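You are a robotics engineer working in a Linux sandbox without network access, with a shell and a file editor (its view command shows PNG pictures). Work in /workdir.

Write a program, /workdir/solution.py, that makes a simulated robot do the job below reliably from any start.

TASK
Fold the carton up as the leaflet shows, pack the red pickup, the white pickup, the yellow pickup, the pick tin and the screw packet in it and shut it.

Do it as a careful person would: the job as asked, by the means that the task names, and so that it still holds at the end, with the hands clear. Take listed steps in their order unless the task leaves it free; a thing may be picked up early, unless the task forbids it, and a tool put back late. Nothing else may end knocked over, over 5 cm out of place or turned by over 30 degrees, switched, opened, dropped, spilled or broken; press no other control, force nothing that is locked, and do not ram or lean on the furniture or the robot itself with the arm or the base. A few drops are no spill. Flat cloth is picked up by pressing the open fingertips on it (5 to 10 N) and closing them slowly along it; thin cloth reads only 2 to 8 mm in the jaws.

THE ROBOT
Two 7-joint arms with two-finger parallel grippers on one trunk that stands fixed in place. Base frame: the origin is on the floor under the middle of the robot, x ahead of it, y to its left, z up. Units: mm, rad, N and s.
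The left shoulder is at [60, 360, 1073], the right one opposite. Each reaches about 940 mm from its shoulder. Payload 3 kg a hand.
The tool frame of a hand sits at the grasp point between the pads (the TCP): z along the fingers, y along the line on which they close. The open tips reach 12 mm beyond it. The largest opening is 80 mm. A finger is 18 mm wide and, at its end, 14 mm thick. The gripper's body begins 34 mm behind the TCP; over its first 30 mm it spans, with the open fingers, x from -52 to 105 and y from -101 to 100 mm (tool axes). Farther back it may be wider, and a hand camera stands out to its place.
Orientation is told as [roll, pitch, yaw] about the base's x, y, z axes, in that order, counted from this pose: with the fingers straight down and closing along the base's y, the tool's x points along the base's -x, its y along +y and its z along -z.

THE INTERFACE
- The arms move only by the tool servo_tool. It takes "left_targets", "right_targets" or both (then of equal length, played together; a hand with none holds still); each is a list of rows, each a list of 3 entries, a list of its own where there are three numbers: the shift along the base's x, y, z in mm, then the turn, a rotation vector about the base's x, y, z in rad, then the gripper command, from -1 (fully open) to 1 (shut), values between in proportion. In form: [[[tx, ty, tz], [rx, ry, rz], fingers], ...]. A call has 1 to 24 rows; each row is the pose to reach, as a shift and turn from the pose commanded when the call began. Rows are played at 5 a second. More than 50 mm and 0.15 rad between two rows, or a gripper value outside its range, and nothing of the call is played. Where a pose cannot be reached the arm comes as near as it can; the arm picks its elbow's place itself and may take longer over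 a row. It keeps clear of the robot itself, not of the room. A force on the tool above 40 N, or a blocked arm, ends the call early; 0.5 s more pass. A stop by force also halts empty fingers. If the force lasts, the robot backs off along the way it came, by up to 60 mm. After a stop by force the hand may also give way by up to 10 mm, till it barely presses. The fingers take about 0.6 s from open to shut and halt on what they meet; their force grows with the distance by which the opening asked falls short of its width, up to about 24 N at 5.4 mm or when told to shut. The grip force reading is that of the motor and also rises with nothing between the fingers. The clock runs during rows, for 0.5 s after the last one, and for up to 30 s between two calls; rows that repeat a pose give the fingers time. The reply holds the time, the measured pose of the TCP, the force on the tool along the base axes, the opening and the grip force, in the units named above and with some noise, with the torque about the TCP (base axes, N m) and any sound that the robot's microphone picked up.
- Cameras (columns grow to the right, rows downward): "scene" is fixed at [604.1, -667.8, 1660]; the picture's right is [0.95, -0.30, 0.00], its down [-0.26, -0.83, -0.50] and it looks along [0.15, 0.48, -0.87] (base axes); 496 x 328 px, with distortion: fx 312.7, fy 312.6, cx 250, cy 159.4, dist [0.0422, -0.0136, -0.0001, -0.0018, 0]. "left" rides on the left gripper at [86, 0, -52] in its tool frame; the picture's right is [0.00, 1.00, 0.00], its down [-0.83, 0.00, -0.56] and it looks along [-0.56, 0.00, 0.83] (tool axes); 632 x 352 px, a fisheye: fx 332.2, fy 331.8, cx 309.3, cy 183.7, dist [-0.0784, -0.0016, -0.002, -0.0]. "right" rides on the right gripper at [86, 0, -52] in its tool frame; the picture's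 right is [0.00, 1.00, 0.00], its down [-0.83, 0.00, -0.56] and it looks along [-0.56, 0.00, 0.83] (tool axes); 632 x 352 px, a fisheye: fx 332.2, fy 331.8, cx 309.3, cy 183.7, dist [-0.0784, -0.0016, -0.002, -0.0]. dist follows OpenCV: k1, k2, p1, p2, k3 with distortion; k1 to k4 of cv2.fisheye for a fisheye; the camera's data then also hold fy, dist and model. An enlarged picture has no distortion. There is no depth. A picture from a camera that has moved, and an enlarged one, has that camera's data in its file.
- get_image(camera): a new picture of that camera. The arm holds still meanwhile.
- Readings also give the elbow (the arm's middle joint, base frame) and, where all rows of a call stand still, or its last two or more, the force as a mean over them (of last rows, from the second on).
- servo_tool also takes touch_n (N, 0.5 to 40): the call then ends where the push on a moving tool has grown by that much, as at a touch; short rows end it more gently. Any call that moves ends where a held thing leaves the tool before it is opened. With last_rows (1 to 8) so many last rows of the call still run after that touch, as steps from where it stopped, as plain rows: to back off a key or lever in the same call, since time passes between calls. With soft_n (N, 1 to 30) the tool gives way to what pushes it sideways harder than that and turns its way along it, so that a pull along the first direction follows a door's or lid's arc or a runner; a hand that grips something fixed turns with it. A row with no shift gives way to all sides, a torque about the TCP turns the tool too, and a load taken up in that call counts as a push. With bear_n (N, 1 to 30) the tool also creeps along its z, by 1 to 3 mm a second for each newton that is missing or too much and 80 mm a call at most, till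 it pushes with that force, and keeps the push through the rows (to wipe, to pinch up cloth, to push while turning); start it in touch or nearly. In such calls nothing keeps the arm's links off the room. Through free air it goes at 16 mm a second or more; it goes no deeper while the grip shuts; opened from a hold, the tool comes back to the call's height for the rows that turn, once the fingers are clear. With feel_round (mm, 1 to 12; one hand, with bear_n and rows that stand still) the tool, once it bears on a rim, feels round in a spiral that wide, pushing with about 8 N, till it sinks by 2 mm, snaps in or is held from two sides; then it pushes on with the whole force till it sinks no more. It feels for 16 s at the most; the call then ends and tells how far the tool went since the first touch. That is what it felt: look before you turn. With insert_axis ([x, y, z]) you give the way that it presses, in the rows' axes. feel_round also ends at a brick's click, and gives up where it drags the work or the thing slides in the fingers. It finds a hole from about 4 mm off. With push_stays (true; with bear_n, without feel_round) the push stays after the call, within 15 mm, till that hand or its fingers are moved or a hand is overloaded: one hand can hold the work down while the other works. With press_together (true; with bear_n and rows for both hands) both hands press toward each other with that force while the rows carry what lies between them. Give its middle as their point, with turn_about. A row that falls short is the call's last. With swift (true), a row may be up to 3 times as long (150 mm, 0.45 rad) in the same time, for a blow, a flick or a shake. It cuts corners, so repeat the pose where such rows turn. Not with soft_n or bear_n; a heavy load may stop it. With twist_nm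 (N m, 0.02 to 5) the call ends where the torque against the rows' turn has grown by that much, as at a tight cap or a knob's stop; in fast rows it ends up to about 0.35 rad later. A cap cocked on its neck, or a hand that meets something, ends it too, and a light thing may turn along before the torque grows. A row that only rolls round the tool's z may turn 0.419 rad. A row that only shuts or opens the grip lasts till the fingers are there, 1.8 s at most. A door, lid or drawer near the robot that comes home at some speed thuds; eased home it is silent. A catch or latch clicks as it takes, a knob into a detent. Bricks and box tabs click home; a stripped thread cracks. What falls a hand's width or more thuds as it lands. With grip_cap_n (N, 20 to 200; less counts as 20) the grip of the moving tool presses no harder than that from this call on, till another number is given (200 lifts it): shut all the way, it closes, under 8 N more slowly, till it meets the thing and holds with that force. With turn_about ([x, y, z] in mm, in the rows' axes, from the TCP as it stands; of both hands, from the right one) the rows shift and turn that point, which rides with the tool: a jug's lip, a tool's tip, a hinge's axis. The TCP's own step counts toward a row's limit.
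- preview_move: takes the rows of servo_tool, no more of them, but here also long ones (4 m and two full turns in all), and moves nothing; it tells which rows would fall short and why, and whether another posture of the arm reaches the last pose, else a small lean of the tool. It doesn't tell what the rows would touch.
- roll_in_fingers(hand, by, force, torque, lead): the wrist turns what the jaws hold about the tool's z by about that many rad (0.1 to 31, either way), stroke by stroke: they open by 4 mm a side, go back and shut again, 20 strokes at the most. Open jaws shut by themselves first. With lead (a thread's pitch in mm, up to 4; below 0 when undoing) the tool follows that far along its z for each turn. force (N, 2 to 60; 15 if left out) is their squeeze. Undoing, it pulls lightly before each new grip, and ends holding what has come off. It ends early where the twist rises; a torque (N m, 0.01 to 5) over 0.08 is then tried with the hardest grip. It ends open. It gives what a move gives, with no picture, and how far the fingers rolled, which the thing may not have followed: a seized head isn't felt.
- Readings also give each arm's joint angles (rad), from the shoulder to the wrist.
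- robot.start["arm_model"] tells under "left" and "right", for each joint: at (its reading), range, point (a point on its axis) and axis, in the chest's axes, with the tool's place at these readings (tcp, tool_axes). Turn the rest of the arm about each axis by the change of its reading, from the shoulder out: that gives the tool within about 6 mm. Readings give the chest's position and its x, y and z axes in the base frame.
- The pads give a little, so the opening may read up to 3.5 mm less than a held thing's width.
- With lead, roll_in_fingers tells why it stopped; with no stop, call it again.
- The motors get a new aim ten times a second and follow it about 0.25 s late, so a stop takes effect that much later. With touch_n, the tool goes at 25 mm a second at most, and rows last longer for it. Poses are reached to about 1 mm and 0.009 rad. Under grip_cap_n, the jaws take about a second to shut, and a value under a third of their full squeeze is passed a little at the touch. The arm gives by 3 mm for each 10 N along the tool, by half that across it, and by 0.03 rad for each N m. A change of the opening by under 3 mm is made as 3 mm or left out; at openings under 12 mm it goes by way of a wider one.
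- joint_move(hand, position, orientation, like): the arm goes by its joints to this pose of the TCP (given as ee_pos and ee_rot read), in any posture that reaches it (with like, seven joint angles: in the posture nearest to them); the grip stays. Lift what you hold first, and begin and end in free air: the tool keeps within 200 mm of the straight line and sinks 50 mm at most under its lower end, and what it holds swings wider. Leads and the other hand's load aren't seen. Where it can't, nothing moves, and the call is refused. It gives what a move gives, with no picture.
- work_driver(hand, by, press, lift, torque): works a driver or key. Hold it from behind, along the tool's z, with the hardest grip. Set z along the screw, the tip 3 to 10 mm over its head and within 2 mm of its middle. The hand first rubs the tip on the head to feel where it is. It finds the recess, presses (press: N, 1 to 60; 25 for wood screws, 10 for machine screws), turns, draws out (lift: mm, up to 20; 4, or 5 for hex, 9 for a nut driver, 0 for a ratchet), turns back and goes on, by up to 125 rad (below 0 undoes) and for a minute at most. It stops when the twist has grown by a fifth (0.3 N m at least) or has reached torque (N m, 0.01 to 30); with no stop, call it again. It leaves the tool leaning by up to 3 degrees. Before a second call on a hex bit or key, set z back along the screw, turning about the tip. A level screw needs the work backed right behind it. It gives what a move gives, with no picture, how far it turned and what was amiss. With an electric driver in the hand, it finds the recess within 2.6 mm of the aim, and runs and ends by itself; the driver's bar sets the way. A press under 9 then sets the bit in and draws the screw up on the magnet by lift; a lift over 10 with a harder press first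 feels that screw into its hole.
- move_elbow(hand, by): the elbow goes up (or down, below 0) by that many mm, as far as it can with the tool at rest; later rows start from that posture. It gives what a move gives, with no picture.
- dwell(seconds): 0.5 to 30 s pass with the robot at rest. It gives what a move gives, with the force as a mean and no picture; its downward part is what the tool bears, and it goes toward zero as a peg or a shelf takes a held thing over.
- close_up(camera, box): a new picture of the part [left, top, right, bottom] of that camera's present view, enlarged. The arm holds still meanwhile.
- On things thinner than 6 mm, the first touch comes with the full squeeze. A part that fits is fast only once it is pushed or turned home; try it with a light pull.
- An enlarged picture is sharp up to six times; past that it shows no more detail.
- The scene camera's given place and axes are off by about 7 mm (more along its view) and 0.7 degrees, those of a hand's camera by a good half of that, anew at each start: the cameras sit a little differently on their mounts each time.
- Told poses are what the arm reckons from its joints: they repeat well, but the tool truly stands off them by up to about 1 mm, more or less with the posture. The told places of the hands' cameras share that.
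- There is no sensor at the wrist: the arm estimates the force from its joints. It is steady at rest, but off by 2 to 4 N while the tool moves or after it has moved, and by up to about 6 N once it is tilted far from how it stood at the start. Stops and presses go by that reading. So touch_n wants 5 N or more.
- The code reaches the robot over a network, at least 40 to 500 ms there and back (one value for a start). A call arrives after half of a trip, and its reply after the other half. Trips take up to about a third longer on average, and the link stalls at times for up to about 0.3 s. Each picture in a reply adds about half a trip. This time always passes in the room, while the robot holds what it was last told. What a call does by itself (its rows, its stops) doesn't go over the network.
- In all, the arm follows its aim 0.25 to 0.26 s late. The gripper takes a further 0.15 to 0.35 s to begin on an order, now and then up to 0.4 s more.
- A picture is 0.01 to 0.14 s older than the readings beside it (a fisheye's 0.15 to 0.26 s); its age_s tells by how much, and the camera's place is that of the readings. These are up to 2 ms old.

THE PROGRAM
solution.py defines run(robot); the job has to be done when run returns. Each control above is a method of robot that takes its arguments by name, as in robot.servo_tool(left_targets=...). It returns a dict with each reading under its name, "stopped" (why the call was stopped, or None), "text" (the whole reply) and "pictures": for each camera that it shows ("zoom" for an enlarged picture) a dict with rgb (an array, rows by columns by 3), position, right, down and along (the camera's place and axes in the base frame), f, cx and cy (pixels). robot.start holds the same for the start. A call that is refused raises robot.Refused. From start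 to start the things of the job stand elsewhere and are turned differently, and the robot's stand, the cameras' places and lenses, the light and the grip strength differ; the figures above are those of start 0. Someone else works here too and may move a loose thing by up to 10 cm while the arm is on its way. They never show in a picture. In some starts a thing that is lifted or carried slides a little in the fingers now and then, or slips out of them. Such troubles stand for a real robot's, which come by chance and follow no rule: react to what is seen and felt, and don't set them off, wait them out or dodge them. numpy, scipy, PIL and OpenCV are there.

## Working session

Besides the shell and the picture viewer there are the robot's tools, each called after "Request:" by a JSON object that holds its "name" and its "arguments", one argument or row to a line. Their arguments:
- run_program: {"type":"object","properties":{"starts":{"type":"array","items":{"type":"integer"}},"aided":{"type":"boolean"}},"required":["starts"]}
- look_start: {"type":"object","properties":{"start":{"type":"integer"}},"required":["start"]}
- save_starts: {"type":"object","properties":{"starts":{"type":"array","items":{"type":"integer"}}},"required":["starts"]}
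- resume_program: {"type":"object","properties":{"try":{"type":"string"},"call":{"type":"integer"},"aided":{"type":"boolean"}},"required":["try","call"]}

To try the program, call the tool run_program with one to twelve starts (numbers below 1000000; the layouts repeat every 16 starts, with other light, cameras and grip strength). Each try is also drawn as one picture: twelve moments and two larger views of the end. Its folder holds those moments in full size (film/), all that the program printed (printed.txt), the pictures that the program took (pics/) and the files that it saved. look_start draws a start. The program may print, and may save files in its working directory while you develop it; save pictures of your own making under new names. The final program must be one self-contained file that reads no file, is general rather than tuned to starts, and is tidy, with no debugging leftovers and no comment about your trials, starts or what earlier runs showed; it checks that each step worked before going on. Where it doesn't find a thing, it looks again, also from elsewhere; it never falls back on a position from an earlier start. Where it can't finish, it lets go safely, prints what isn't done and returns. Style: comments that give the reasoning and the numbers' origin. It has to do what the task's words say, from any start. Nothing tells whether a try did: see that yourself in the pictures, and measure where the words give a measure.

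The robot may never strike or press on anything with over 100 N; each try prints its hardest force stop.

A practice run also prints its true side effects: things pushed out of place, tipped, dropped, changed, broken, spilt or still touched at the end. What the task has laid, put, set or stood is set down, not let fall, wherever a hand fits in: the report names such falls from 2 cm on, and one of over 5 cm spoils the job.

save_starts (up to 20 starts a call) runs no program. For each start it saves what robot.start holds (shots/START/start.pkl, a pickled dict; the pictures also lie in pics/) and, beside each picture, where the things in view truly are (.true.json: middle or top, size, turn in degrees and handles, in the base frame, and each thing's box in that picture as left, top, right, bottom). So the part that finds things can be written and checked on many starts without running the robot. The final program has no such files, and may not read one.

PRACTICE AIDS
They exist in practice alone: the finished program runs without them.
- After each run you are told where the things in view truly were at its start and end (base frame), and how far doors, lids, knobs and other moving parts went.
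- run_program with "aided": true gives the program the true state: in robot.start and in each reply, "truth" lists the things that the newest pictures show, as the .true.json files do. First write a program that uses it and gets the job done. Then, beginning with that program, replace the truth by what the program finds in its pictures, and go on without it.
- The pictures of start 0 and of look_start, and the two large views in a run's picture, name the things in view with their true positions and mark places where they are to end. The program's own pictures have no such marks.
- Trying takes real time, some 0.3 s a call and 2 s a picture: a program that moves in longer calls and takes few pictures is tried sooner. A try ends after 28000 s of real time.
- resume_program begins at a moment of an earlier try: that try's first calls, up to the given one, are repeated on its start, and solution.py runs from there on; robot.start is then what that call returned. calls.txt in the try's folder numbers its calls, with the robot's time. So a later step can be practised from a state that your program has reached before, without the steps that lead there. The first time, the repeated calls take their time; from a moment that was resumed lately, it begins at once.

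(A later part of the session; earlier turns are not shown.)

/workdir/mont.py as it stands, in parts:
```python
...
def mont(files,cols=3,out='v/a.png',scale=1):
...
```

```bash
cd /workdir && cmp solution.py final_123.py && echo same && wc -l solution.py && ls runs | tail -14 && cat runs/123_start130/printed.txt | cut -c1-200 | tail -60
```

```text
same
1911 solution.py
122_start98
122_start99
123_start124
123_start125
123_start126
123_start127
123_start128
123_start129
123_start130
123_start131
123_start132
123_start133
123_start134
123_start135
Trouble with packing the red pickup: it is not in the fingers.
Trouble with packing the red pickup: it is not in the fingers.
Trouble with packing the red pickup: it is not in the fingers.
Trouble with packing the red pickup: it is not in the fingers.
Trouble with packing the red pickup: it is not in the fingers.
Trouble with packing the red pickup: it is not in the fingers.
Trouble with packing the red pickup: it is not in the fingers.
Trouble with packing the red pickup: it is not in the fingers.
The carton is folded, packed and shut.
```

```bash
cd /workdir && cat src/h_pack.py
```

```text
# ---------------------------------------------------------------- the things to pack

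THING_HEIGHT = 16.5
BOARD = 9.0                     # the board that they lie on is this thick
MAT_TINT = (-0.05, -0.035)      # as it reads when white things read white


class Outline:
    """A thing as seen from above: a rectangle, or a disc if it is as long as it is wide."""

    def __init__(self, length, width):
        self.length, self.width, self.round = length, width, length == width

    def outside(self, offsets, yaw):
        """How far these offsets from its middle lie outside it when it is turned by yaw, and whether past an end."""
        x, y, _ = np.moveaxis(abs(offsets @ turn(UP * yaw)), -1, 0)
        past_end, past_side = x - self.length / 2, y - self.width / 2
        return np.hypot(x, y) - self.width / 2 if self.round else np.maximum(past_end, past_side), past_end > past_side

    def patterns(self, patch, yaw):
        """Weights that average a top view over its top, and over a rim round that."""
        beyond, at_end = self.outside(patch, yaw)
        rim = (beyond > 3) & (beyond < 12)
        # The ends weigh as much as the sides, so that a long strip such as the table's border doesn't match.
        top, ends, sides = (np.float32(part / part.sum()) for part in (beyond < 0, rim & at_end, rim & ~at_end))
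        return top, (ends + sides) / 2


class Thing(Outline):
    """Its hues (None: white), the size of its top, and where and at which yaw of the hand it is set in the tray."""

    def __init__(self, name, hues, length, width, slot, yaw=-90):
        super().__init__(length, width)
        self.name, self.hues, self.slot, self.yaw = name, hues, slot, yaw
        # After a fall it may lie on its side, where some of its other faces show as well, or lean on a wall.
        self.fallen = [Outline(length + 4, THING_HEIGHT + 5)] + [Outline(length * 0.72, width + 2)] * (not self.round)


# The slots leave a finger's room beside each thing, and keep clear of the back ears, the wings and the flap.
# The tin's is the farthest from the left shoulder, so there the hand is turned to be able to lean toward that.
THINGS = [Thing('red pickup', (-14, 17), 70, 17.5, (-45, 28)),
          Thing('white pickup', None, 70, 17.5, (-5, 28)),
          Thing('yellow pickup', (32, 72), 70, 17.5, (35, 28)),
          Thing('pick tin', (162, 198), 47, 47, (25, -46), yaw=-50),
          Thing('screw packet', (244, 295), 52, 36, (-40, -42))]


def behind_fingers(view, hand_pose, points):
    """Which points the open fingers hide: the rays to them cross the fingers' plane where these stand."""
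    tcp, axes = hand_pose
    eye = (view.camera()[0] - tcp) @ axes
    rays = (points - tcp) @ axes - eye
    crossing = eye + rays * eye[0] / np.maximum(-rays[..., :1], 1e-6)
    return (abs(crossing[..., 1]) > OPEN / 2) & (crossing[..., 2] < TIP)


def find_thing(view, hand_pose, thing, outlines, middle, reach):
    """Look for a thing up to `reach` round this point, at its height. Returns its place, turn and score, or None."""
    step, half = 1.5, 51
    patch = table_grid((-half, half + 1), (-half, half + 1), 0, step)
    grid = table_grid((-reach - half, reach + half), (-reach - half, reach + half), 0, step) + middle
    pixels = view.project(grid)
    seen = (sample(view.valid, pixels) > 0.99) & ~behind_fingers(view, hand_pose, grid)     # their sides are white
    if not seen.any():
        return None
    tint = np.clip(sample(view.tint, pixels) + MAT_TINT, -0.9, 0.9)
    balanced = np.insert((1 + tint) / (1 - tint), 1, 1, -1) * (sample(view.rgb[..., 1], pixels) * seen)[..., None]
    hue, saturation, _ = cv2.split(cv2.cvtColor(np.float32(balanced), cv2.COLOR_RGB2HSV))
    grey = np.minimum(balanced.min(2), 255)
    usual = np.median(grey[seen])
    if thing.hues is None:
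        # White is about 2.5 times as bright as the 75 mm round it, grey cloth 1.5 times; a close hand shades it to 1.6.
        usual = np.minimum(usual, cv2.medianBlur(np.uint8(np.where(seen, grey, usual)), 51))
        bright = grey > usual * (1.8 if view.camera()[0][2] - middle[2] > 200 else 1.3)
        # The mat is pale too, but greener. Where the picture is overexposed, its tint tells nothing.
        pale = (saturation < 0.22) & (bright & (tint[..., 0] > MAT_TINT[0] + 0.02) | (balanced[..., 1] > 225))
        colours = [pale]
    else:
        pale = (saturation < 0.22) & (grey > 1.3 * usual)       # print, poles and glare
        # Yellow differs from card only in being stronger, so it is also looked for at a higher saturation.
        fits = (hue - thing.hues[0]) % 360 < thing.hues[1] - thing.hues[0]
        colours = [fits & (saturation > least) for least in (0.17, 0.45)]
    best, found = 0.6, None
    for outline, yaw in [(o, yaw) for o in outlines for yaw in ([-90] if o.round else range(-180, 0, 3))]:
        top, rim = outline.patterns(patch, yaw)
        for colour in colours:
            scores = (cv2.matchTemplate(np.float32(colour | pale), top - 1.5 * rim, cv2.TM_CCORR)
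                      * np.minimum(cv2.matchTemplate(np.float32(colour), top, cv2.TM_CCORR) / 0.3, 1))
            _, score, _, (column, row) = cv2.minMaxLoc(cv2.GaussianBlur(scores, (0, 0), 1))
            if score > best:
                best, found = score, (grid[row + len(patch) // 2, column + len(patch) // 2], yaw, score)
    return found


class Packer(LidFolder):
    """Step 9 of the leaflet. The left hand packs, and the right one keeps its camera on the tray."""

    GRIP_AT = 4.5           # the fingertips stay this far over a thing's foot, so that the palm clears the walls

    def __init__(self, robot):
        super().__init__(robot)
        self.seen_at = {}       # thing -> its place and turn
        self.slipped = set()
        self.let_in = set()     # the things that left the fingers over the tray
        self.to_redo = {}       # a thing that fell -> how many more goes it gets at being set down properly

    def find(self, view, thing, middle, reach):
        outlines = [thing] + thing.fallen * (thing in self.slipped)
        return find_thing(view, self.hands.measured(LEFT), thing, outlines, middle, reach)

    def look_for(self, things, ruled_out=()):
        """Look over the table from above, part by part, till these things are found."""
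        for thing in things:
            self.seen_at.pop(thing, None)
        for x, y in ((190, 170), (190, 20), (100, -110), (190, 320), (300, 170), (80, 120)):
            over = within_reach(self.front.place(x, y, 230), 715)       # it is less this high up, and leaning out
            view = self.view_from(LEFT, over, self.front.axes @ pointing(-90, 0, -15))
            for thing in things:
                found = thing not in self.seen_at and self.find(view, thing, self.front.place(x, y - 40, 20), 230)
                if found and all(np.linalg.norm(found[0] - place) > 30 for place in ruled_out):
                    self.seen_at[thing] = found[:2]
            if all(thing in self.seen_at for thing in things):
                return

    def look_closely(self, thing, place, yaw):
        view = self.view_from(LEFT, within_reach(place, UPRIGHT_REACH) + UP * 80, pointing(yaw), over=90)
        found = self.find(view, thing, place, 90)
        if thing not in self.slipped:
            return found
        # It may lean on something, which misleads that slanting look. From right above, glare may hide it instead.
        place, reach = (found[0], 25) if found else (place, 90)
        axes = reaching_out(place, least_lean=25)
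        view = self.view_from(LEFT, within_reach(place, 860) + UP * 180 - axes @ CAMERA, axes, over=90)
        from_above = self.find(view, thing, place, reach)
        return from_above if from_above and (not found or from_above[2] > found[2] - 0.1) else found

    def sight(self, thing):
        """Find a thing from close by. It may have been moved since it was last seen, or have slipped."""
        ruled_out = []      # where something only looked like it from afar
        for look in range(6):
            if thing not in self.seen_at:
                self.look_for([thing], ruled_out)
            if thing not in self.seen_at:
                break
            place, yaw = self.seen_at.pop(thing)
            found = self.look_closely(thing, place, yaw)
            if found:
                self.seen_at[thing] = found[:2]
                self.score = found[2]  # DEV
                if np.linalg.norm(found[0] - place) < 25 and (thing.round or abs(wrap(found[1] - yaw, 180)) < 30):
                    return True
            elif look:
                ruled_out.append(place)
        return False

    def in_tray(self, place):
        return (place - self.carton.place(0, 0, 0)) @ self.carton.axes

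    def is_in_tray(self, place):
        return abs(self.in_tray(place)[:2]).max() < HALF

    def off_limits(self, thing, margin=0):
        """How far a thing lies outside the room that the wings (|x| over 76) and the flap (y over 73) leave free."""
        place, yaw = self.seen_at[thing]
        extent = abs(turn(UP * (yaw - self.carton['yaw']) * (not thing.round))) @ vec(thing.length, thing.width, 0) / 2
        middle = self.in_tray(place) * (1, 1, 0)
        self.note(thing, middle, margin)  # DEV
        return middle - np.clip(middle, vec(-76, -88, -99) + extent + margin, vec(76, 73, 99) - extent - margin)

    # -- where the tray stands

    def packing_place(self):
        """If the table stands far off, the tray is left to overhang it a little, so that the slots are in reach."""
        return self.tray_place(inset=np.clip(630 - self.front['x'], 72, 98))

    def tray_stands_at(self, goal):
        """The right camera sees the tray only to about 8 mm from here, so it just checks what the left hand knows."""
        def is_near(other):
            return (np.linalg.norm(self.in_tray(other.place(0, 0, 0))) < 13
                    and abs(wrap(self.carton['yaw'] - other['yaw'])) < 4)

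        known = self.carton
        self.observe(RIGHT, (0, -260, 250), (90, 0, 0), {'back': (10, 60)}, over=250)
        if not is_near(known):
            return False
        self.carton = known
        return is_near(goal)

    def stand_tray_at(self, goal):
        self.achieve('standing the tray in its place', lambda: self.tray_stands_at(goal),
                     lambda _: self.leave_tray_at(goal))

    # -- moving the things

    def feel_down(self, slow_from):
        """Lower the left hand till it touches, gently from that height of its tips on. Returns their height."""
        (x, y, _), tips = self.hands.tcp[LEFT], leading(self.hands.axes[LEFT], -UP)[2]
        legs = [to(vec(x, y, self.height(z) - tips), mm=mm) for z, mm in ((slow_from, 5), (-6, 2))
                if self.height(z) - tips < self.hands.tcp[LEFT][2]]
        self.hands.go(LEFT, *legs, touch_n=7)
        return self.hands.tcp[LEFT][2] + tips - self.height(0)

    def drag(self, thing, shift, aside=0):
        """Slide a thing with the shut fingertips on its top; they have more friction on it than it has below."""
        place, yaw = self.seen_at[thing]
        spot = place + aside
        if self.is_in_tray(place):      # the fingers keep off the walls
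            spot = self.carton.place(*np.clip(self.in_tray(spot), -62, 62))
        axes = reaching_out(spot)
        above = vec(*spot[:2], self.height(WALL + 8)) - leading(axes, -UP)
        self.hands.travel(LEFT, above, axes, 0, self.height(90))
        self.feel_down(BOARD + THING_HEIGHT + 6)
        tcp, shift = self.hands.tcp[LEFT] - UP * 5 * GIVE, shift * (1, 1, 0)
        self.hands.go(LEFT, to(tcp, mm=2), to(tcp + shift, mm=5))
        self.report(f'dragged {shift.round()}', LEFT, ())
        self.lift_off(LEFT, 70)
        self.seen_at[thing] = place + shift, yaw

    def opening_for(self, thing):
        """The looks are good to 3 mm. Each finger gets 8 mm of leeway, or 5 among the things in the tray."""
        return thing.width + 2 * (5 if self.is_in_tray(self.seen_at[thing][0]) else 8)

    def way_clear(self, thing, may_shift):
        """The shortest shift, and the hand's yaw, that give both fingers room beside a thing that lies near others."""
        place, yaw = self.seen_at[thing]
        view, side = self.view(LEFT), -1 if self.is_in_tray(place) else 1
        others = [(other, self.find(view, other, place, 110) or self.seen_at.get(other))
                  for other in THINGS if other is not thing]
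        rim = place + np.array([vec(thing.length * cos(angle), thing.width * sin(angle), 0) / 2
                                for angle in range(0, 360, 30)]) @ turn(UP * yaw).T

        def gap(points):        # the walls take up from 79 to 88 mm off the tray's middle
            gaps = [other.outside(points - found[0], found[1])[0] for other, found in others if found]
            return np.min(gaps + [side * (abs(self.in_tray(points)[:, :2]).max(1) - 83.5) - 4.5])

        def merit(way):         # 10 mm round a finger's middle are enough; nor should it run into anything
            shift, across = way[0], swing(EY, -EX, way[1])
            fingers = place + shift + np.outer((-1, 1), across) * (self.opening_for(thing) + FINGER) / 2
            return min(gap(fingers), 10) + 2 * min(gap(rim + shift / 2), gap(rim + shift), gap(rim), 0)

        shifts = [swing(EX, EY, angle) * length for length in (15, 30, 45, 60) for angle in range(0, 360, 30)]
        shifts = [np.zeros(3)] + [shift for shift in shifts if may_shift and reach_of(place + shift) < UPRIGHT_REACH]
        yaws = sorted(range(-170, 0, 20), key=lambda yaw: abs(yaw - thing.yaw)) if thing.round else [yaw]
        return max([(shift, yaw) for shift in shifts for yaw in yaws], key=merit)

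    def holds(self, thing):
        return THING_HEIGHT - 5 < self.hands.width(LEFT) < thing.width + 5

    def parted_at(self):
        """Where the carried thing has left the fingers, or is about to."""
        return self.hands.tcp[LEFT] if self.hands.lost_at is None else self.hands.lost_at

    def release(self):
        self.loaded.clear()
        self.hands.go(LEFT, to(opening=self.hands.width(LEFT) + 9, wait=0.8),
                      to(self.hands.tcp[LEFT] + UP * 20, mm=8), to(self.hands.tcp[LEFT] + UP * 70, mm=25))

    def lower_into_tray(self, thing, axes, hang):
        """Carry the thing, which hangs so far under the fingertips, to its slot and down till it rests on something."""
        # It stays just clear of the other things as long as it can, so that it wouldn't fall far.
        # Over the wall it has 24 mm to spare, in case it has slid or tilted in the fingers.
        lifted, high = self.hands.tcp[LEFT] + UP * 26, WALL + CARD + 24 + hang + TIP
        before_wall = to(self.carton.place(0, 150, lifted[2] - self.height(0)), axes, mm=25)
        self.hands.go(LEFT, to(lifted, mm=8), *([before_wall] if self.in_tray(lifted)[1] > 150 else []))
        for share in (1, 0.8, 0.6):     # if it lands on an ear or a wall, try nearer to the middle
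            if not self.holds(thing):
                break
            slot = self.carton.place(*vec(*thing.slot) * share, high)
            self.hands.go(LEFT, to(vec(*self.hands.tcp[LEFT][:2], slot[2]), mm=25), to(slot, axes, mm=25))
            tips = self.feel_down(CARD + hang + 12) if self.holds(thing) else np.inf
            if tips < CARD + THING_HEIGHT + hang + 6:
                self.seen_at[thing] = vec(*slot[:2], self.height(20)), wrap(self.carton['yaw'], 180) - 90
                return
        raise Trouble('it found no room in the tray' if self.holds(thing) else 'it slipped out of the fingers')

    def carry_in(self, thing, yaw):
        # It is taken with the lean that its slot needs, so that it stays level all the way.
        place, _ = self.seen_at[thing]
        upright = pointing(0, *lean_to_reach(self.carton.place(*thing.slot, 0)) @ turn(UP * thing.yaw)[:2, :2])
        axes = turn(UP * yaw) @ upright
        self.hands.travel(LEFT, vec(*place[:2], self.height(WALL + 8 + TIP)), axes, self.opening_for(thing),
                          self.height(90))
        # If it leans on something, its upper end stops the palm early.
        hang = self.GRIP_AT + max(self.feel_down(BOARD + 8) - BOARD, 0)
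        taken = self.hands.tcp[LEFT] + UP * self.GRIP_AT
        self.hands.go(LEFT, to(taken, mm=3), to(opening=0, wait=1))
        if not self.holds(thing):
            raise Trouble('it is not in the fingers')
        self.loaded.add(LEFT)
        self.hands.lost_at = None
        try:
            if not self.tray_stands_at(self.packing_place()):
                raise Trouble('the tray has been moved')
            self.lower_into_tray(thing, self.carton.axes @ turn(UP * thing.yaw) @ upright, hang)
            self.to_redo[thing] = 0
        except Trouble:
            if self.holds(thing):       # it goes back to where it was taken
                self.hands.travel(LEFT, taken + UP * 8, axes, 0, self.height(WALL + 45))
                self.feel_down(BOARD + 8)
            else:
                self.slipped.add(thing)
                self.to_redo[thing] = 4
                self.seen_at[thing] = vec(*self.parted_at()[:2], self.height(20)), -90      # to look there first
            raise
        finally:
            if self.is_in_tray(self.parted_at()):
                self.let_in.add(thing)
            self.release()

    def fetch(self, thing, attempt):
        """One go at a thing: carry it to its slot, or first slide it to where the fingers can take it."""
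        place, yaw = self.seen_at[thing]
        self.to_redo[thing] = max(self.to_redo.get(thing, 0) - 1, 0)
        if self.is_in_tray(place) and self.off_limits(thing).any() and not self.to_redo[thing]:
            return self.drag(thing, self.carton.axes @ -self.off_limits(thing, margin=12))
        if reach_of(place) > UPRIGHT_REACH + 5:
            nearer = within_reach(place, UPRIGHT_REACH - 12) - place
            return self.drag(thing, nearer, unit(nearer) * (thing.width / 2 - 12))      # nearer its edge it might tip
        shift, yaw = self.way_clear(thing, may_shift=attempt % 2) if attempt else (np.zeros(3), yaw)
        if shift.any():
            self.drag(thing, shift)
        else:
            self.carry_in(thing, yaw)

    def pack(self):
        def is_packed(thing):
            self.stand_tray_at(self.packing_place())
            if self.sight(thing):
                return not self.off_limits(thing).any() and not self.to_redo.get(thing)
            if thing not in self.let_in:
                raise Trouble('it was not found')
            print(f'The {thing.name} went into the tray and is nowhere else, but cannot be made out in there.')
            return True

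        def pack_one(thing):
            self.achieve(f'packing the {thing.name}', lambda: is_packed(thing), lambda n: self.fetch(thing, n), tries=9)

        def turn_of(thing):
            """Those nearest to the tray go first, and what has to be drawn nearer waits till its way is clear."""
            if thing not in self.seen_at:
                return np.inf, 0
            place, _ = self.seen_at[thing]
            return max(reach_of(place), UPRIGHT_REACH - 7), np.linalg.norm(self.in_tray(place))

        self.leave_tray_at(self.packing_place())
        self.stand_tray_at(self.packing_place())
        self.look_for(THINGS)
        order = sorted(THINGS, key=turn_of)
        for thing in order:
            with contextlib.suppress(Trouble):      # it gets another turn when the others are out of its way
                pack_one(thing)
        for thing in order:                         # this round also finds what a later one has knocked aside
            pack_one(thing)
        self.stand_tray_at(self.tray_place())
```

```bash
cd /workdir && ls runs/123_start130 && ls runs/123_start130/pics | grep png | tail -80 | tr '\n' ' ' && wc -l runs/123_start130/calls.txt && cat cseq.py && cat mont.py
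```

```text
calls.txt
film
film.png
pics
printed.txt
solution.py
273_right.png 278_right.png 291_right.png 295_right.png 305_right.png 309_right.png 321_right.png 325_right.png 338_right.png 342_right.png 354_right.png 358_right.png 371_right.png 375_right.png 385_right.png 390_right.png 393_left.png 396_right.png 399_left.png 408_right.png 412_left.png 415_left.png 417_left.png 425_right.png 429_left.png 431_left.png 440_right.png 444_left.png 446_left.png 454_right.png 458_left.png 460_left.png 469_right.png 473_left.png 475_left.png 483_right.png 487_left.png 489_left.png 498_right.png 502_left.png 504_left.png 512_right.png 516_left.png 518_left.png 525_right.png 534_right.png 538_left.png 541_right.png 544_left.png 551_right.png 559_right.png 564_left.png 567_right.png 570_left.png 577_right.png 585_right.png 589_left.png 592_right.png 596_left.png 603_right.png 611_right.png 615_left.png 618_right.png 621_left.png 628_right.png 637_right.png 641_left.png 644_right.png 647_left.png 650_right.png 653_left.png 656_right.png 659_left.png 662_right.png 665_left.png 668_right.png 671_left.png 674_right.png 679_right.png 702_right.png 642 runs/123_start130/calls.txt
import glob,os,sys
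d=glob.glob(f'runs/{sys.argv[1]}_start{sys.argv[2]}')[0]; lo=int(sys.argv[3]); hi=int(sys.argv[4]) if len(sys.argv)>4 else 9999
L=[l.split() for l in open(d+'/calls.txt') if l[0].isdigit()]
pics=[os.path.basename(p)[:5] for p in sorted(glob.glob(d+'/pics/*.png')) if '/000_' not in p]
t=0; o=[]
for l in L:
    c=int(l[0]); p=pics.pop(0) if l[-1]=='get_image' else None
    if lo<=c<=hi: o.append(f'[{c}:{p}]' if p else '%.1f'%(float(l[1])-t))
    t=float(l[1])
print(' '.join(o))
import sys,glob,numpy as np,cv2
from PIL import Image
def mont(files,cols=3,out='v/a.png',scale=1):
    ims=[np.array(Image.open(f).convert('RGB')) for f in files]
    H=max(i.shape[0] for i in ims); W=max(i.shape[1] for i in ims)
    o=[]
    for f,i in zip(files,ims):
        z=np.zeros((H,W,3),np.uint8); z[:i.shape[0],:i.shape[1]]=i; cv2.putText(z,f.split('/')[-1][:-4],(4,14),0,.5,(255,0,0),1); o.append(z)
    cols=min(cols,len(o))
    while len(o)%cols: o.append(o[0]*0)
    m=np.vstack([np.hstack(o[i:i+cols]) for i in range(0,len(o),cols)])
    if scale!=1: m=cv2.resize(m,None,fx=scale,fy=scale,interpolation=cv2.INTER_AREA)
    Image.fromarray(m).save(out)
if __name__=='__main__':
    run=sys.argv[1] if len(sys.argv)>1 and sys.argv[1]!='-' else sorted(glob.glob('runs/*'))[-1]
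    if not run.startswith('runs'): run=glob.glob(f'runs/{int(run):03d}_*')[0]
    pat=sys.argv[2] if len(sys.argv)>2 else '*'
    fs=[f for f in sorted(glob.glob(f'{run}/pics/{pat}.png')) if '/000_' not in f]
    if len(sys.argv)>3: fs=eval('fs['+sys.argv[3]+']')
    print(run,len(fs)); mont(fs,cols=int(sys.argv[4]) if len(sys.argv)>4 else (2 if len(fs)<5 else 3),scale=float(sys.argv[5]) if len(sys.argv)>5 else (1 if len(fs)<5 else .8))
```

```bash
cd /workdir && tail -330 runs/123_start130/calls.txt | cut -c1-160 | head -200
```

```text
313 816.5 s servo_tool
314 820.8 s servo_tool
315 826.5 s servo_tool
316 827.8 s servo_tool
317 829.1 s servo_tool
318 833.6 s servo_tool
319 835.0 s servo_tool
320 835.4 s get_image
321 837.0 s servo_tool
322 838.5 s servo_tool
323 839.9 s servo_tool
324 840.3 s get_image
325 846.6 s servo_tool
326 850.5 s servo_tool
327 856.2 s servo_tool
328 858.2 s servo_tool
329 862.7 s servo_tool
330 863.8 s servo_tool
331 868.5 s servo_tool
332 869.8 s servo_tool
333 870.1 s get_image
334 872.0 s servo_tool
335 875.0 s servo_tool
336 876.9 s servo_tool
337 878.2 s servo_tool
338 878.6 s get_image
339 883.8 s servo_tool
340 885.0 s servo_tool
341 885.4 s get_image
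342 888.2 s servo_tool
343 889.6 s servo_tool
344 890.0 s get_image
345 892.6 s servo_tool
346 893.9 s servo_tool
347 894.3 s get_image
348 897.1 s servo_tool
349 901.3 s servo_tool
350 904.7 s servo_tool
351 907.6 s servo_tool
352 909.0 s servo_tool
353 910.5 s servo_tool
354 911.9 s servo_tool
355 912.3 s get_image
356 914.0 s servo_tool
357 916.5 s servo_tool
358 917.8 s servo_tool
359 918.2 s get_image
360 920.2 s servo_tool
361 921.5 s servo_tool
362 921.9 s get_image
363 923.5 s servo_tool
364 923.9 s get_image
365 926.8 s servo_tool
366 929.5 s servo_tool
367 932.7 s servo_tool
368 935.7 s servo_tool
369 937.0 s servo_tool
370 938.5 s servo_tool
371 939.9 s servo_tool
372 940.3 s get_image
373 942.0 s servo_tool
374 944.5 s servo_tool
375 945.8 s servo_tool
376 946.2 s get_image
377 947.8 s servo_tool
378 948.3 s get_image
379 951.2 s servo_tool
380 953.9 s servo_tool
381 957.5 s servo_tool
382 960.4 s servo_tool
383 961.7 s servo_tool
384 963.2 s servo_tool
385 964.5 s servo_tool
386 964.9 s get_image
387 966.7 s servo_tool
388 969.2 s servo_tool
389 970.5 s servo_tool
390 971.0 s get_image
391 972.6 s servo_tool
392 973.0 s get_image
393 976.0 s servo_tool
394 978.8 s servo_tool
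395 982.0 s servo_tool
396 985.1 s servo_tool
397 986.4 s servo_tool
398 988.0 s servo_tool
399 989.3 s servo_tool
400 989.7 s get_image
401 991.4 s servo_tool
402 993.9 s servo_tool
403 995.3 s servo_tool
404 995.6 s get_image
405 997.4 s servo_tool
406 997.8 s get_image
407 1000.8 s servo_tool
408 1003.7 s servo_tool
409 1006.9 s servo_tool
410 1009.8 s servo_tool
411 1011.1 s servo_tool
412 1012.7 s servo_tool
413 1014.0 s servo_tool
414 1014.4 s get_image
415 1016.1 s servo_tool
416 1018.6 s servo_tool
417 1020.0 s servo_tool
418 1020.4 s get_image
419 1021.9 s servo_tool
420 1022.4 s get_image
421 1025.4 s servo_tool
422 1028.4 s servo_tool
423 1031.5 s servo_tool
424 1034.5 s servo_tool
425 1035.8 s servo_tool
426 1037.3 s servo_tool
427 1038.7 s servo_tool
428 1039.1 s get_image
429 1040.9 s servo_tool
430 1043.4 s servo_tool
431 1044.7 s servo_tool
432 1045.1 s get_image
433 1046.7 s servo_tool
434 1047.2 s get_image
435 1050.1 s servo_tool
436 1053.0 s servo_tool
437 1056.1 s servo_tool
438 1059.2 s servo_tool
439 1060.5 s servo_tool
440 1062.0 s servo_tool
441 1063.4 s servo_tool
442 1063.9 s get_image
443 1065.6 s servo_tool
444 1068.2 s servo_tool
445 1069.5 s servo_tool
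446 1069.9 s get_image
447 1071.5 s servo_tool
448 1071.9 s get_image
449 1074.8 s servo_tool
450 1077.7 s servo_tool
451 1081.2 s servo_tool
452 1084.1 s servo_tool
453 1085.5 s servo_tool
454 1087.0 s servo_tool
455 1088.2 s servo_tool
456 1088.6 s get_image
457 1090.4 s servo_tool
458 1093.0 s servo_tool
459 1094.3 s servo_tool
460 1094.7 s get_image
461 1096.3 s servo_tool
462 1096.9 s get_image
463 1099.8 s servo_tool
464 1104.0 s servo_tool
465 1107.0 s servo_tool
466 1108.5 s servo_tool
467 1110.0 s servo_tool
468 1111.3 s servo_tool
469 1111.7 s get_image
470 1115.8 s servo_tool
471 1118.3 s servo_tool
472 1123.8 s servo_tool
473 1126.9 s servo_tool
474 1128.3 s servo_tool
475 1129.8 s servo_tool
476 1131.1 s servo_tool
477 1131.5 s get_image
478 1133.2 s servo_tool
479 1135.8 s servo_tool
480 1137.1 s servo_tool
481 1137.5 s get_image
482 1139.3 s servo_tool
483 1140.6 s servo_tool
484 1141.0 s get_image
485 1144.5 s servo_tool
486 1145.9 s servo_tool
487 1146.3 s get_image
488 1149.0 s servo_tool
489 1153.2 s servo_tool
490 1156.4 s servo_tool
491 1157.7 s servo_tool
492 1159.2 s servo_tool
493 1160.5 s servo_tool
494 1160.9 s get_image
495 1164.9 s servo_tool
496 1167.8 s servo_tool
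497 1173.4 s servo_tool
498 1176.8 s servo_tool
499 1178.1 s servo_tool
500 1179.6 s servo_tool
501 1180.9 s servo_tool
502 1181.3 s get_image
503 1183.3 s servo_tool
504 1186.9 s servo_tool
505 1188.2 s servo_tool
506 1188.7 s get_image
507 1190.5 s servo_tool
508 1191.8 s servo_tool
509 1192.2 s get_image
510 1196.0 s servo_tool
511 1197.4 s servo_tool
512 1197.8 s get_image
```

```bash
cd /workdir && python3 -c "
from mont import mont
d='runs/123_start130/pics/'
mont([d+x+'.png' for x in ['399_left','412_left','415_left','417_left','429_left','431_left','516_left','518_left']],cols=2)
"
```

```text
(no output)
```

View /workdir/v/a.png

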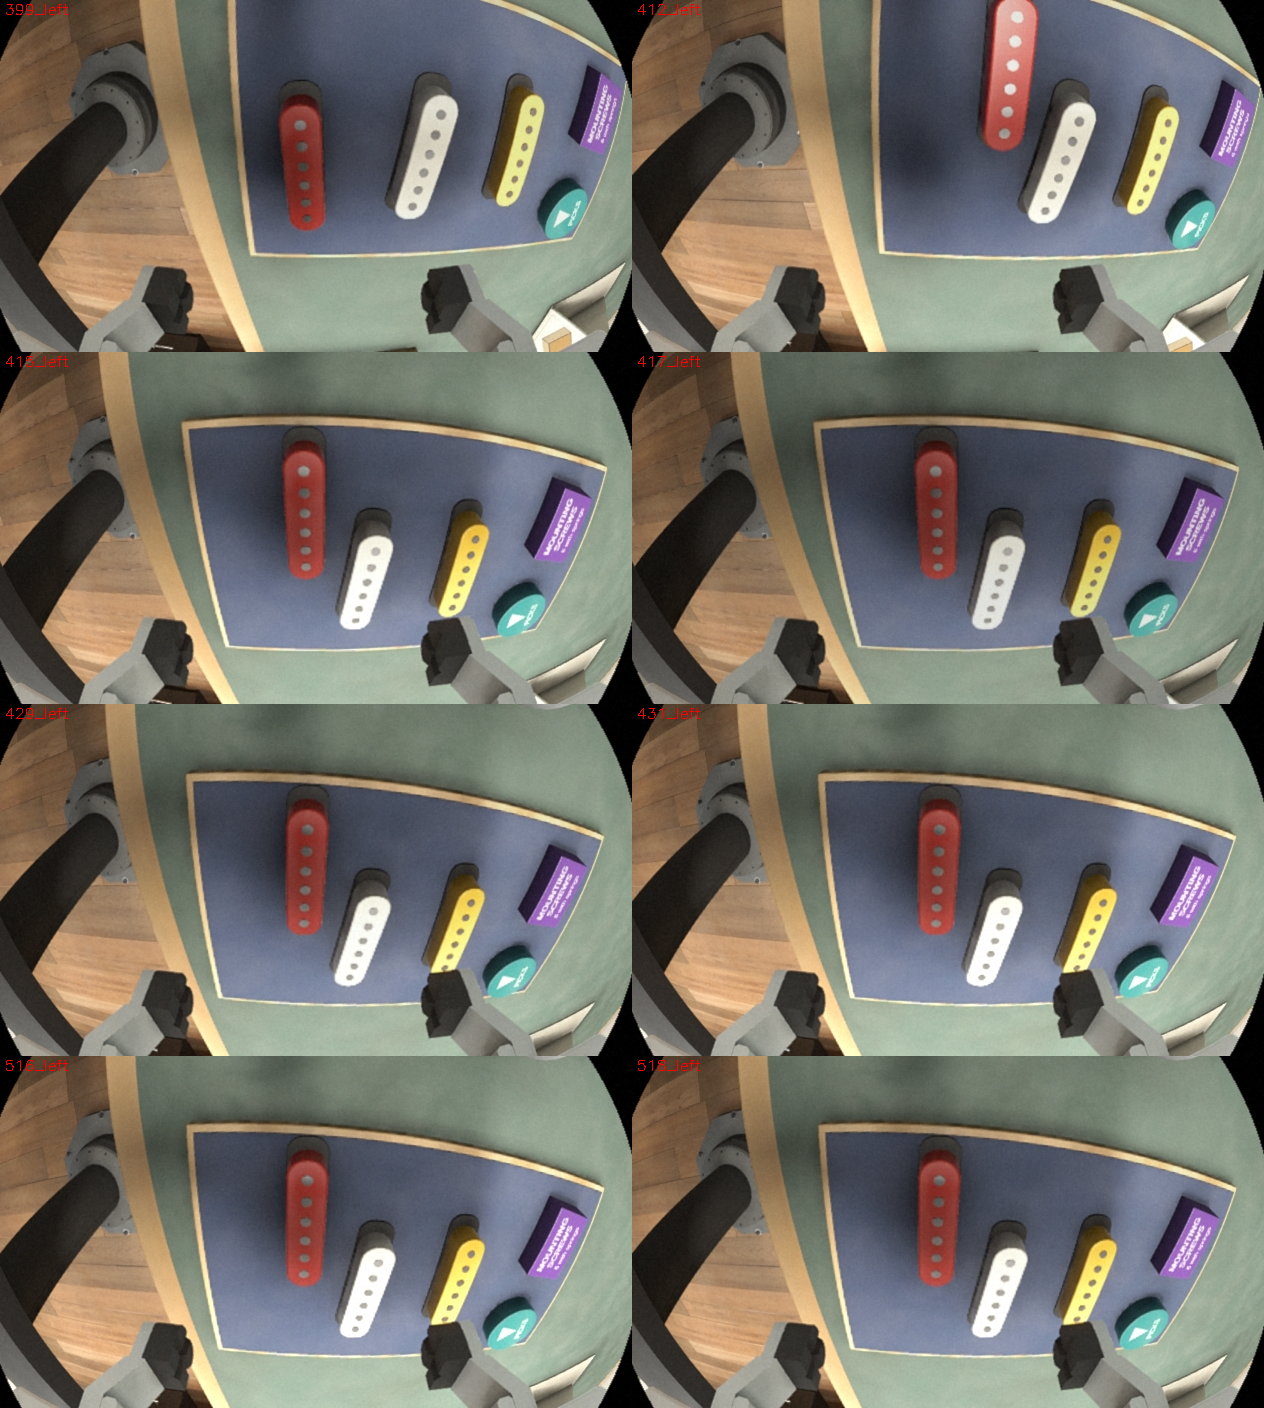

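```bash
cd /workdir && cat src/x_try.py | head -150; cat src/z_dev.py | head -80; cat mk; python3 cseq.py 123 130 336 470
```

```text
class Try(Closer):
    def peek(self, *a): pass

    def pack2(self):
        self.dropped = set(); self.rng = np.random.default_rng(int(self.hands.reading['clock'] * 10)); self.pack()

    def lower_into_tray(self, thing, axes, hang):
        first = thing.name not in self.dropped; self.dropped.add(thing.name)
        if not first or self.rng.random() > 0.35: return super().lower_into_tray(thing, axes, hang)
        H = self.hands; up = H.tcp[LEFT] + UP * 26; high = WALL + CARD + 24 + hang + TIP
        a, b = self.carton.place(0, 150, high), self.carton.place(*thing.slot, high)
        H.go(LEFT, to(up, mm=8), to(vec(*a[:2], up[2]), axes, mm=25), to(a, mm=25))
        t = self.rng.uniform(0.4, 0.95)
        H.go(LEFT, to(a + (b - a) * t, mm=25), to(opening=thing.width + 10, wait=0.8)); print('  DROP', thing.name, round(t, 2))
        raise Trouble('test drop')

# ================================================================ dev harness
import pickle, glob, copy, time
import sys,os; sys.path.insert(0,'/workdir'); import coll
QS=0; CL=12; TRACE={}
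TN={'front':'front wall','top':'wall top','inner':'inner wall','back':'back wall','lid':'lid','flap':'lid flap'}
for _s,_n in((NEAR,'right'),(FAR,'left')): TN.update({('side',_s):_n+' side',('front ear',_s):_n+' front ear',('back ear',_s):_n+' back ear',('wing',_s):_n+' lid wing'})
def short(k): return k[:2].upper() if isinstance(k,str) else ''.join(w[0] for w in k[0].split()).upper()+'nf'[k[1]>0]
def qs(r): return ' '.join(h[0].upper()+'['+' '.join('%.2f'%v for v in r[h+'_joint angles'])+']' for h in(LEFT,RIGHT))
def trace(fn,step,keys): TRACE[fn]=step,[k for n in keys.split() for k in TN if short(k)==n]
class Spy:
    def __init__(s,robot): s._r=robot; s.start=robot.start; s.Refused=robot.Refused; s.n=0; s.cl=99; s.w=[]; s.truth={}; s.fresh=set(); s.eat(robot.start)
    def eat(s,r):
        T=[t for t in r.get('truth') or [] if 'centre' in t]
        if T: s.fresh={t['name'] for t in T}
        for t in T: s.truth[t['name']]=t
        if r.get('stopped') and 'asked' not in r['stopped']: print('   STOP',r['stopped'][:110])
        for l in r.get('text','').split('\n'):
            if 'out of reach' in l or 'heard' in l or 'leant' in l: print('   NOTE',l[:170].replace('out of reach, approached as far as the arm can','short'),*([qs(r)] if 'reach' in l else []))
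        if s.n and 'left_joint angles' in r:
            cl=coll.clear(np.array(r['left_joint angles']),r['left_grip_width'],np.array(r['right_joint angles']),r['right_grip_width'])
            if cl[0]<CL and abs(cl[0]-s.cl)>3: print('   near',s.n,*cl)
            s.cl=cl[0]
            w=[h for h in(LEFT,RIGHT) if abs(r[h+'_joint angles'][2])>1.1 or abs(r[h+'_joint angles'][4])>2.3]
            if w!=s.w: s.w=w; print('   wound',s.n,w,qs(r))
        return r
    def __getattr__(s,k):
        f=getattr(s._r,k)
        def g(**kw): s.n+=1; return s.eat(f(**kw))
        return g
def true_carton(spy):
    T=spy.truth
    if 'carton' not in T: return None
    c=T['carton']; d=Carton.flat(*c['centre'][:2],740,wrap(c['yaw']-180))
    for k,n in TN.items():
        if 'carton '+n in T: d[k]=T['carton '+n].get('now',0)
    if 'carton lid' in T:
        q=d.axes.T@(vec(*T['carton lid']['centre'])-d.place(0,0,0)); e=lambda t:vec(0,-cos(t),sin(t))
        d['back']=min(np.arange(-10,100),key=lambda a:np.linalg.norm(vec(0,-86.5,1.5)+49.5*e(a)+81*e(a+d['lid'])-q))
    return d
def dev(Base):
    class Dev(Base):
        show=()
        def __init__(s,robot): s.spy=Spy(robot); s.data=[]; s.saved={}; s.seen=[]; super().__init__(s.spy); s.hook()
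        def hook(s):
            H=s.hands; tg=H.together
            def together(paths,**o):
                import traceback
                w=[f.name for f in traceback.extract_stack()]; k=next((k for k in TRACE if k in w and 'travel' not in w),None)
                if not k or o: return tg(paths,**o)
                step,keys=TRACE[k]; n=len(next(iter(paths.values())))
                for i in range(0,n,step):
                    tg({h:l[i:i+step] for h,l in paths.items()}); s.report(f'{k[:5]}{min(i+step,n)}',list(paths)[-1],keys)
            H.together=together
        def report(s,tag,hand=LEFT,keys=('front','top','inner',('side',NEAR),('side',FAR),('front ear',NEAR),('front ear',FAR))):
            t=true_carton(s.spy); f=lambda v:' '.join('%.0f'%x for x in v)
            print('  ',tag,f'e[{f(s.hands.lag(hand))}] F[{f(s.hands.force(hand))}] w{s.hands.width(hand):.0f}',*([f'{short(k)}{t[k]:.0f}' for k in keys]+['d',f([t[k]-s.carton[k] for k in('x','y','yaw')])] if t else []))
        def note(s,thing,middle,margin):
            if margin: return
            t=s.spy.truth.get(thing.name); p,yaw=s.seen_at[thing]
            pickle.dump(dict(pic=s.seen[-1].picture,mount=dict(s.mount[LEFT]),mat=s.mat[LEFT],truth=s.spy.truth,thing=thing.name),open('it%d.pkl'%s.spy.n,'wb'))
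            print(f'  thing{s.spy.n} {thing.name} {p[0]:.0f} {p[1]:.0f} {yaw:.0f} r{reach_of(p):.0f} q{s.score:.2f} in {middle[0]:.0f} {middle[1]:.0f}',*(['err %.1f %.1f %.0f z%.0f tilt%.0f'%(p[0]-t['centre'][0],p[1]-t['centre'][1],0 if thing.round else wrap(yaw-t['yaw'],180),t['centre'][2],t['tilt'])] if t else []))
        def feel_down(s,z):
            t=super().feel_down(z); s.report(f'felt {t:.1f}',LEFT,()); return t
        def view(s,hand):
            v=super().view(hand); s.seen.append(v); return v
        def observe(s,hand,point,angles,scans=(),loose=(),**o):
            prior=Carton(s.carton); s.seen=[]
            try: v=super().observe(hand,point,angles,scans,loose,**o)
            finally:
                t=true_carton(s.spy); s.data.append(dict(hand=hand,pics=[x.picture for x in s.seen],mount=dict(s.mount[hand]),mat=s.mat[hand],prior=dict(prior),scans=dict(scans),loose=list(loose),got=dict(s.carton),true=t and dict(t),stage=s.stage))
                pickle.dump(s.data[-1],open('obs%04d.pkl'%s.spy.n,'wb')); s.data.clear()
            c=s.carton; q=fit_carton([v],c,{'x':.01},reaches=(3,))[1]
            print(f'  see{s.spy.n} {hand[0]} q{q:.2f} {c["x"]:.0f} {c["y"]:.0f} {c["yaw"]:.1f}',*(['err',*['%.1f'%(c[k]-t[k]) for k in('x','y','yaw')]] if t else []),*[f'{short(k)}{c[k]:.0f}'+(f'/{t[k]:.0f}' if t else '') for k in [*scans,*loose]],*([qs(s.hands.reading)] if QS else []))
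            return v
        def state(s):
            d={k:v for k,v in s.__dict__.items() if k not in('robot','hands','spy','data','saved','seen','seen_at','slipped','let_in','to_redo')}
            d={k:(('C',dict(v)) if isinstance(v,Carton) else v) for k,v in d.items()}
            return copy.deepcopy((d,s.hands.tcp,s.hands.axes,s.hands.opening,s.hands.clicks,s.spy.truth,s.spy.n))
        def key(s): r=s.hands.reading; return (r['clock'],*r['left_ee_pos'],*r['right_ee_pos'])
#!/bin/bash
# mk Class "stages"
cd /workdir; cat src/[a-x]_*.py src/z_dev.py > solution.py
cat >> solution.py <<F
def run(robot):
    ${3:-pass}
    j=dev($1)(robot); j.stages("$2")
    pickle.dump(0,open('done.pkl','wb')); print("-"*300)
F
1.9 1.3 [338:390_r] 5.2 1.2 [341:393_l] 2.8 1.4 [344:396_r] 2.6 1.3 [347:399_l] 2.8 4.2 3.4 2.9 1.4 1.5 1.4 [355:408_r] 1.7 2.5 1.3 [359:412_l] 2.0 1.3 [362:415_l] 1.6 [364:417_l] 2.9 2.7 3.2 3.0 1.3 1.5 1.4 [372:425_r] 1.7 2.5 1.3 [376:429_l] 1.6 [378:431_l] 2.9 2.7 3.6 2.9 1.3 1.5 1.3 [386:440_r] 1.8 2.5 1.3 [390:444_l] 1.6 [392:446_l] 3.0 2.8 3.2 3.1 1.3 1.6 1.3 [400:454_r] 1.7 2.5 1.4 [404:458_l] 1.8 [406:460_l] 3.0 2.9 3.2 2.9 1.3 1.6 1.3 [414:469_r] 1.7 2.5 1.4 [418:473_l] 1.5 [420:475_l] 3.0 3.0 3.1 3.0 1.3 1.5 1.4 [428:483_r] 1.8 2.5 1.3 [432:487_l] 1.6 [434:489_l] 2.9 2.9 3.1 3.1 1.3 1.5 1.4 [442:498_r] 1.7 2.6 1.3 [446:502_l] 1.6 [448:504_l] 2.9 2.9 3.5 2.9 1.4 1.5 1.2 [456:512_r] 1.8 2.6 1.3 [460:516_l] 1.6 [462:518_l] 2.9 4.2 3.0 1.5 1.5 1.3 [469:525_r] 4.1
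```

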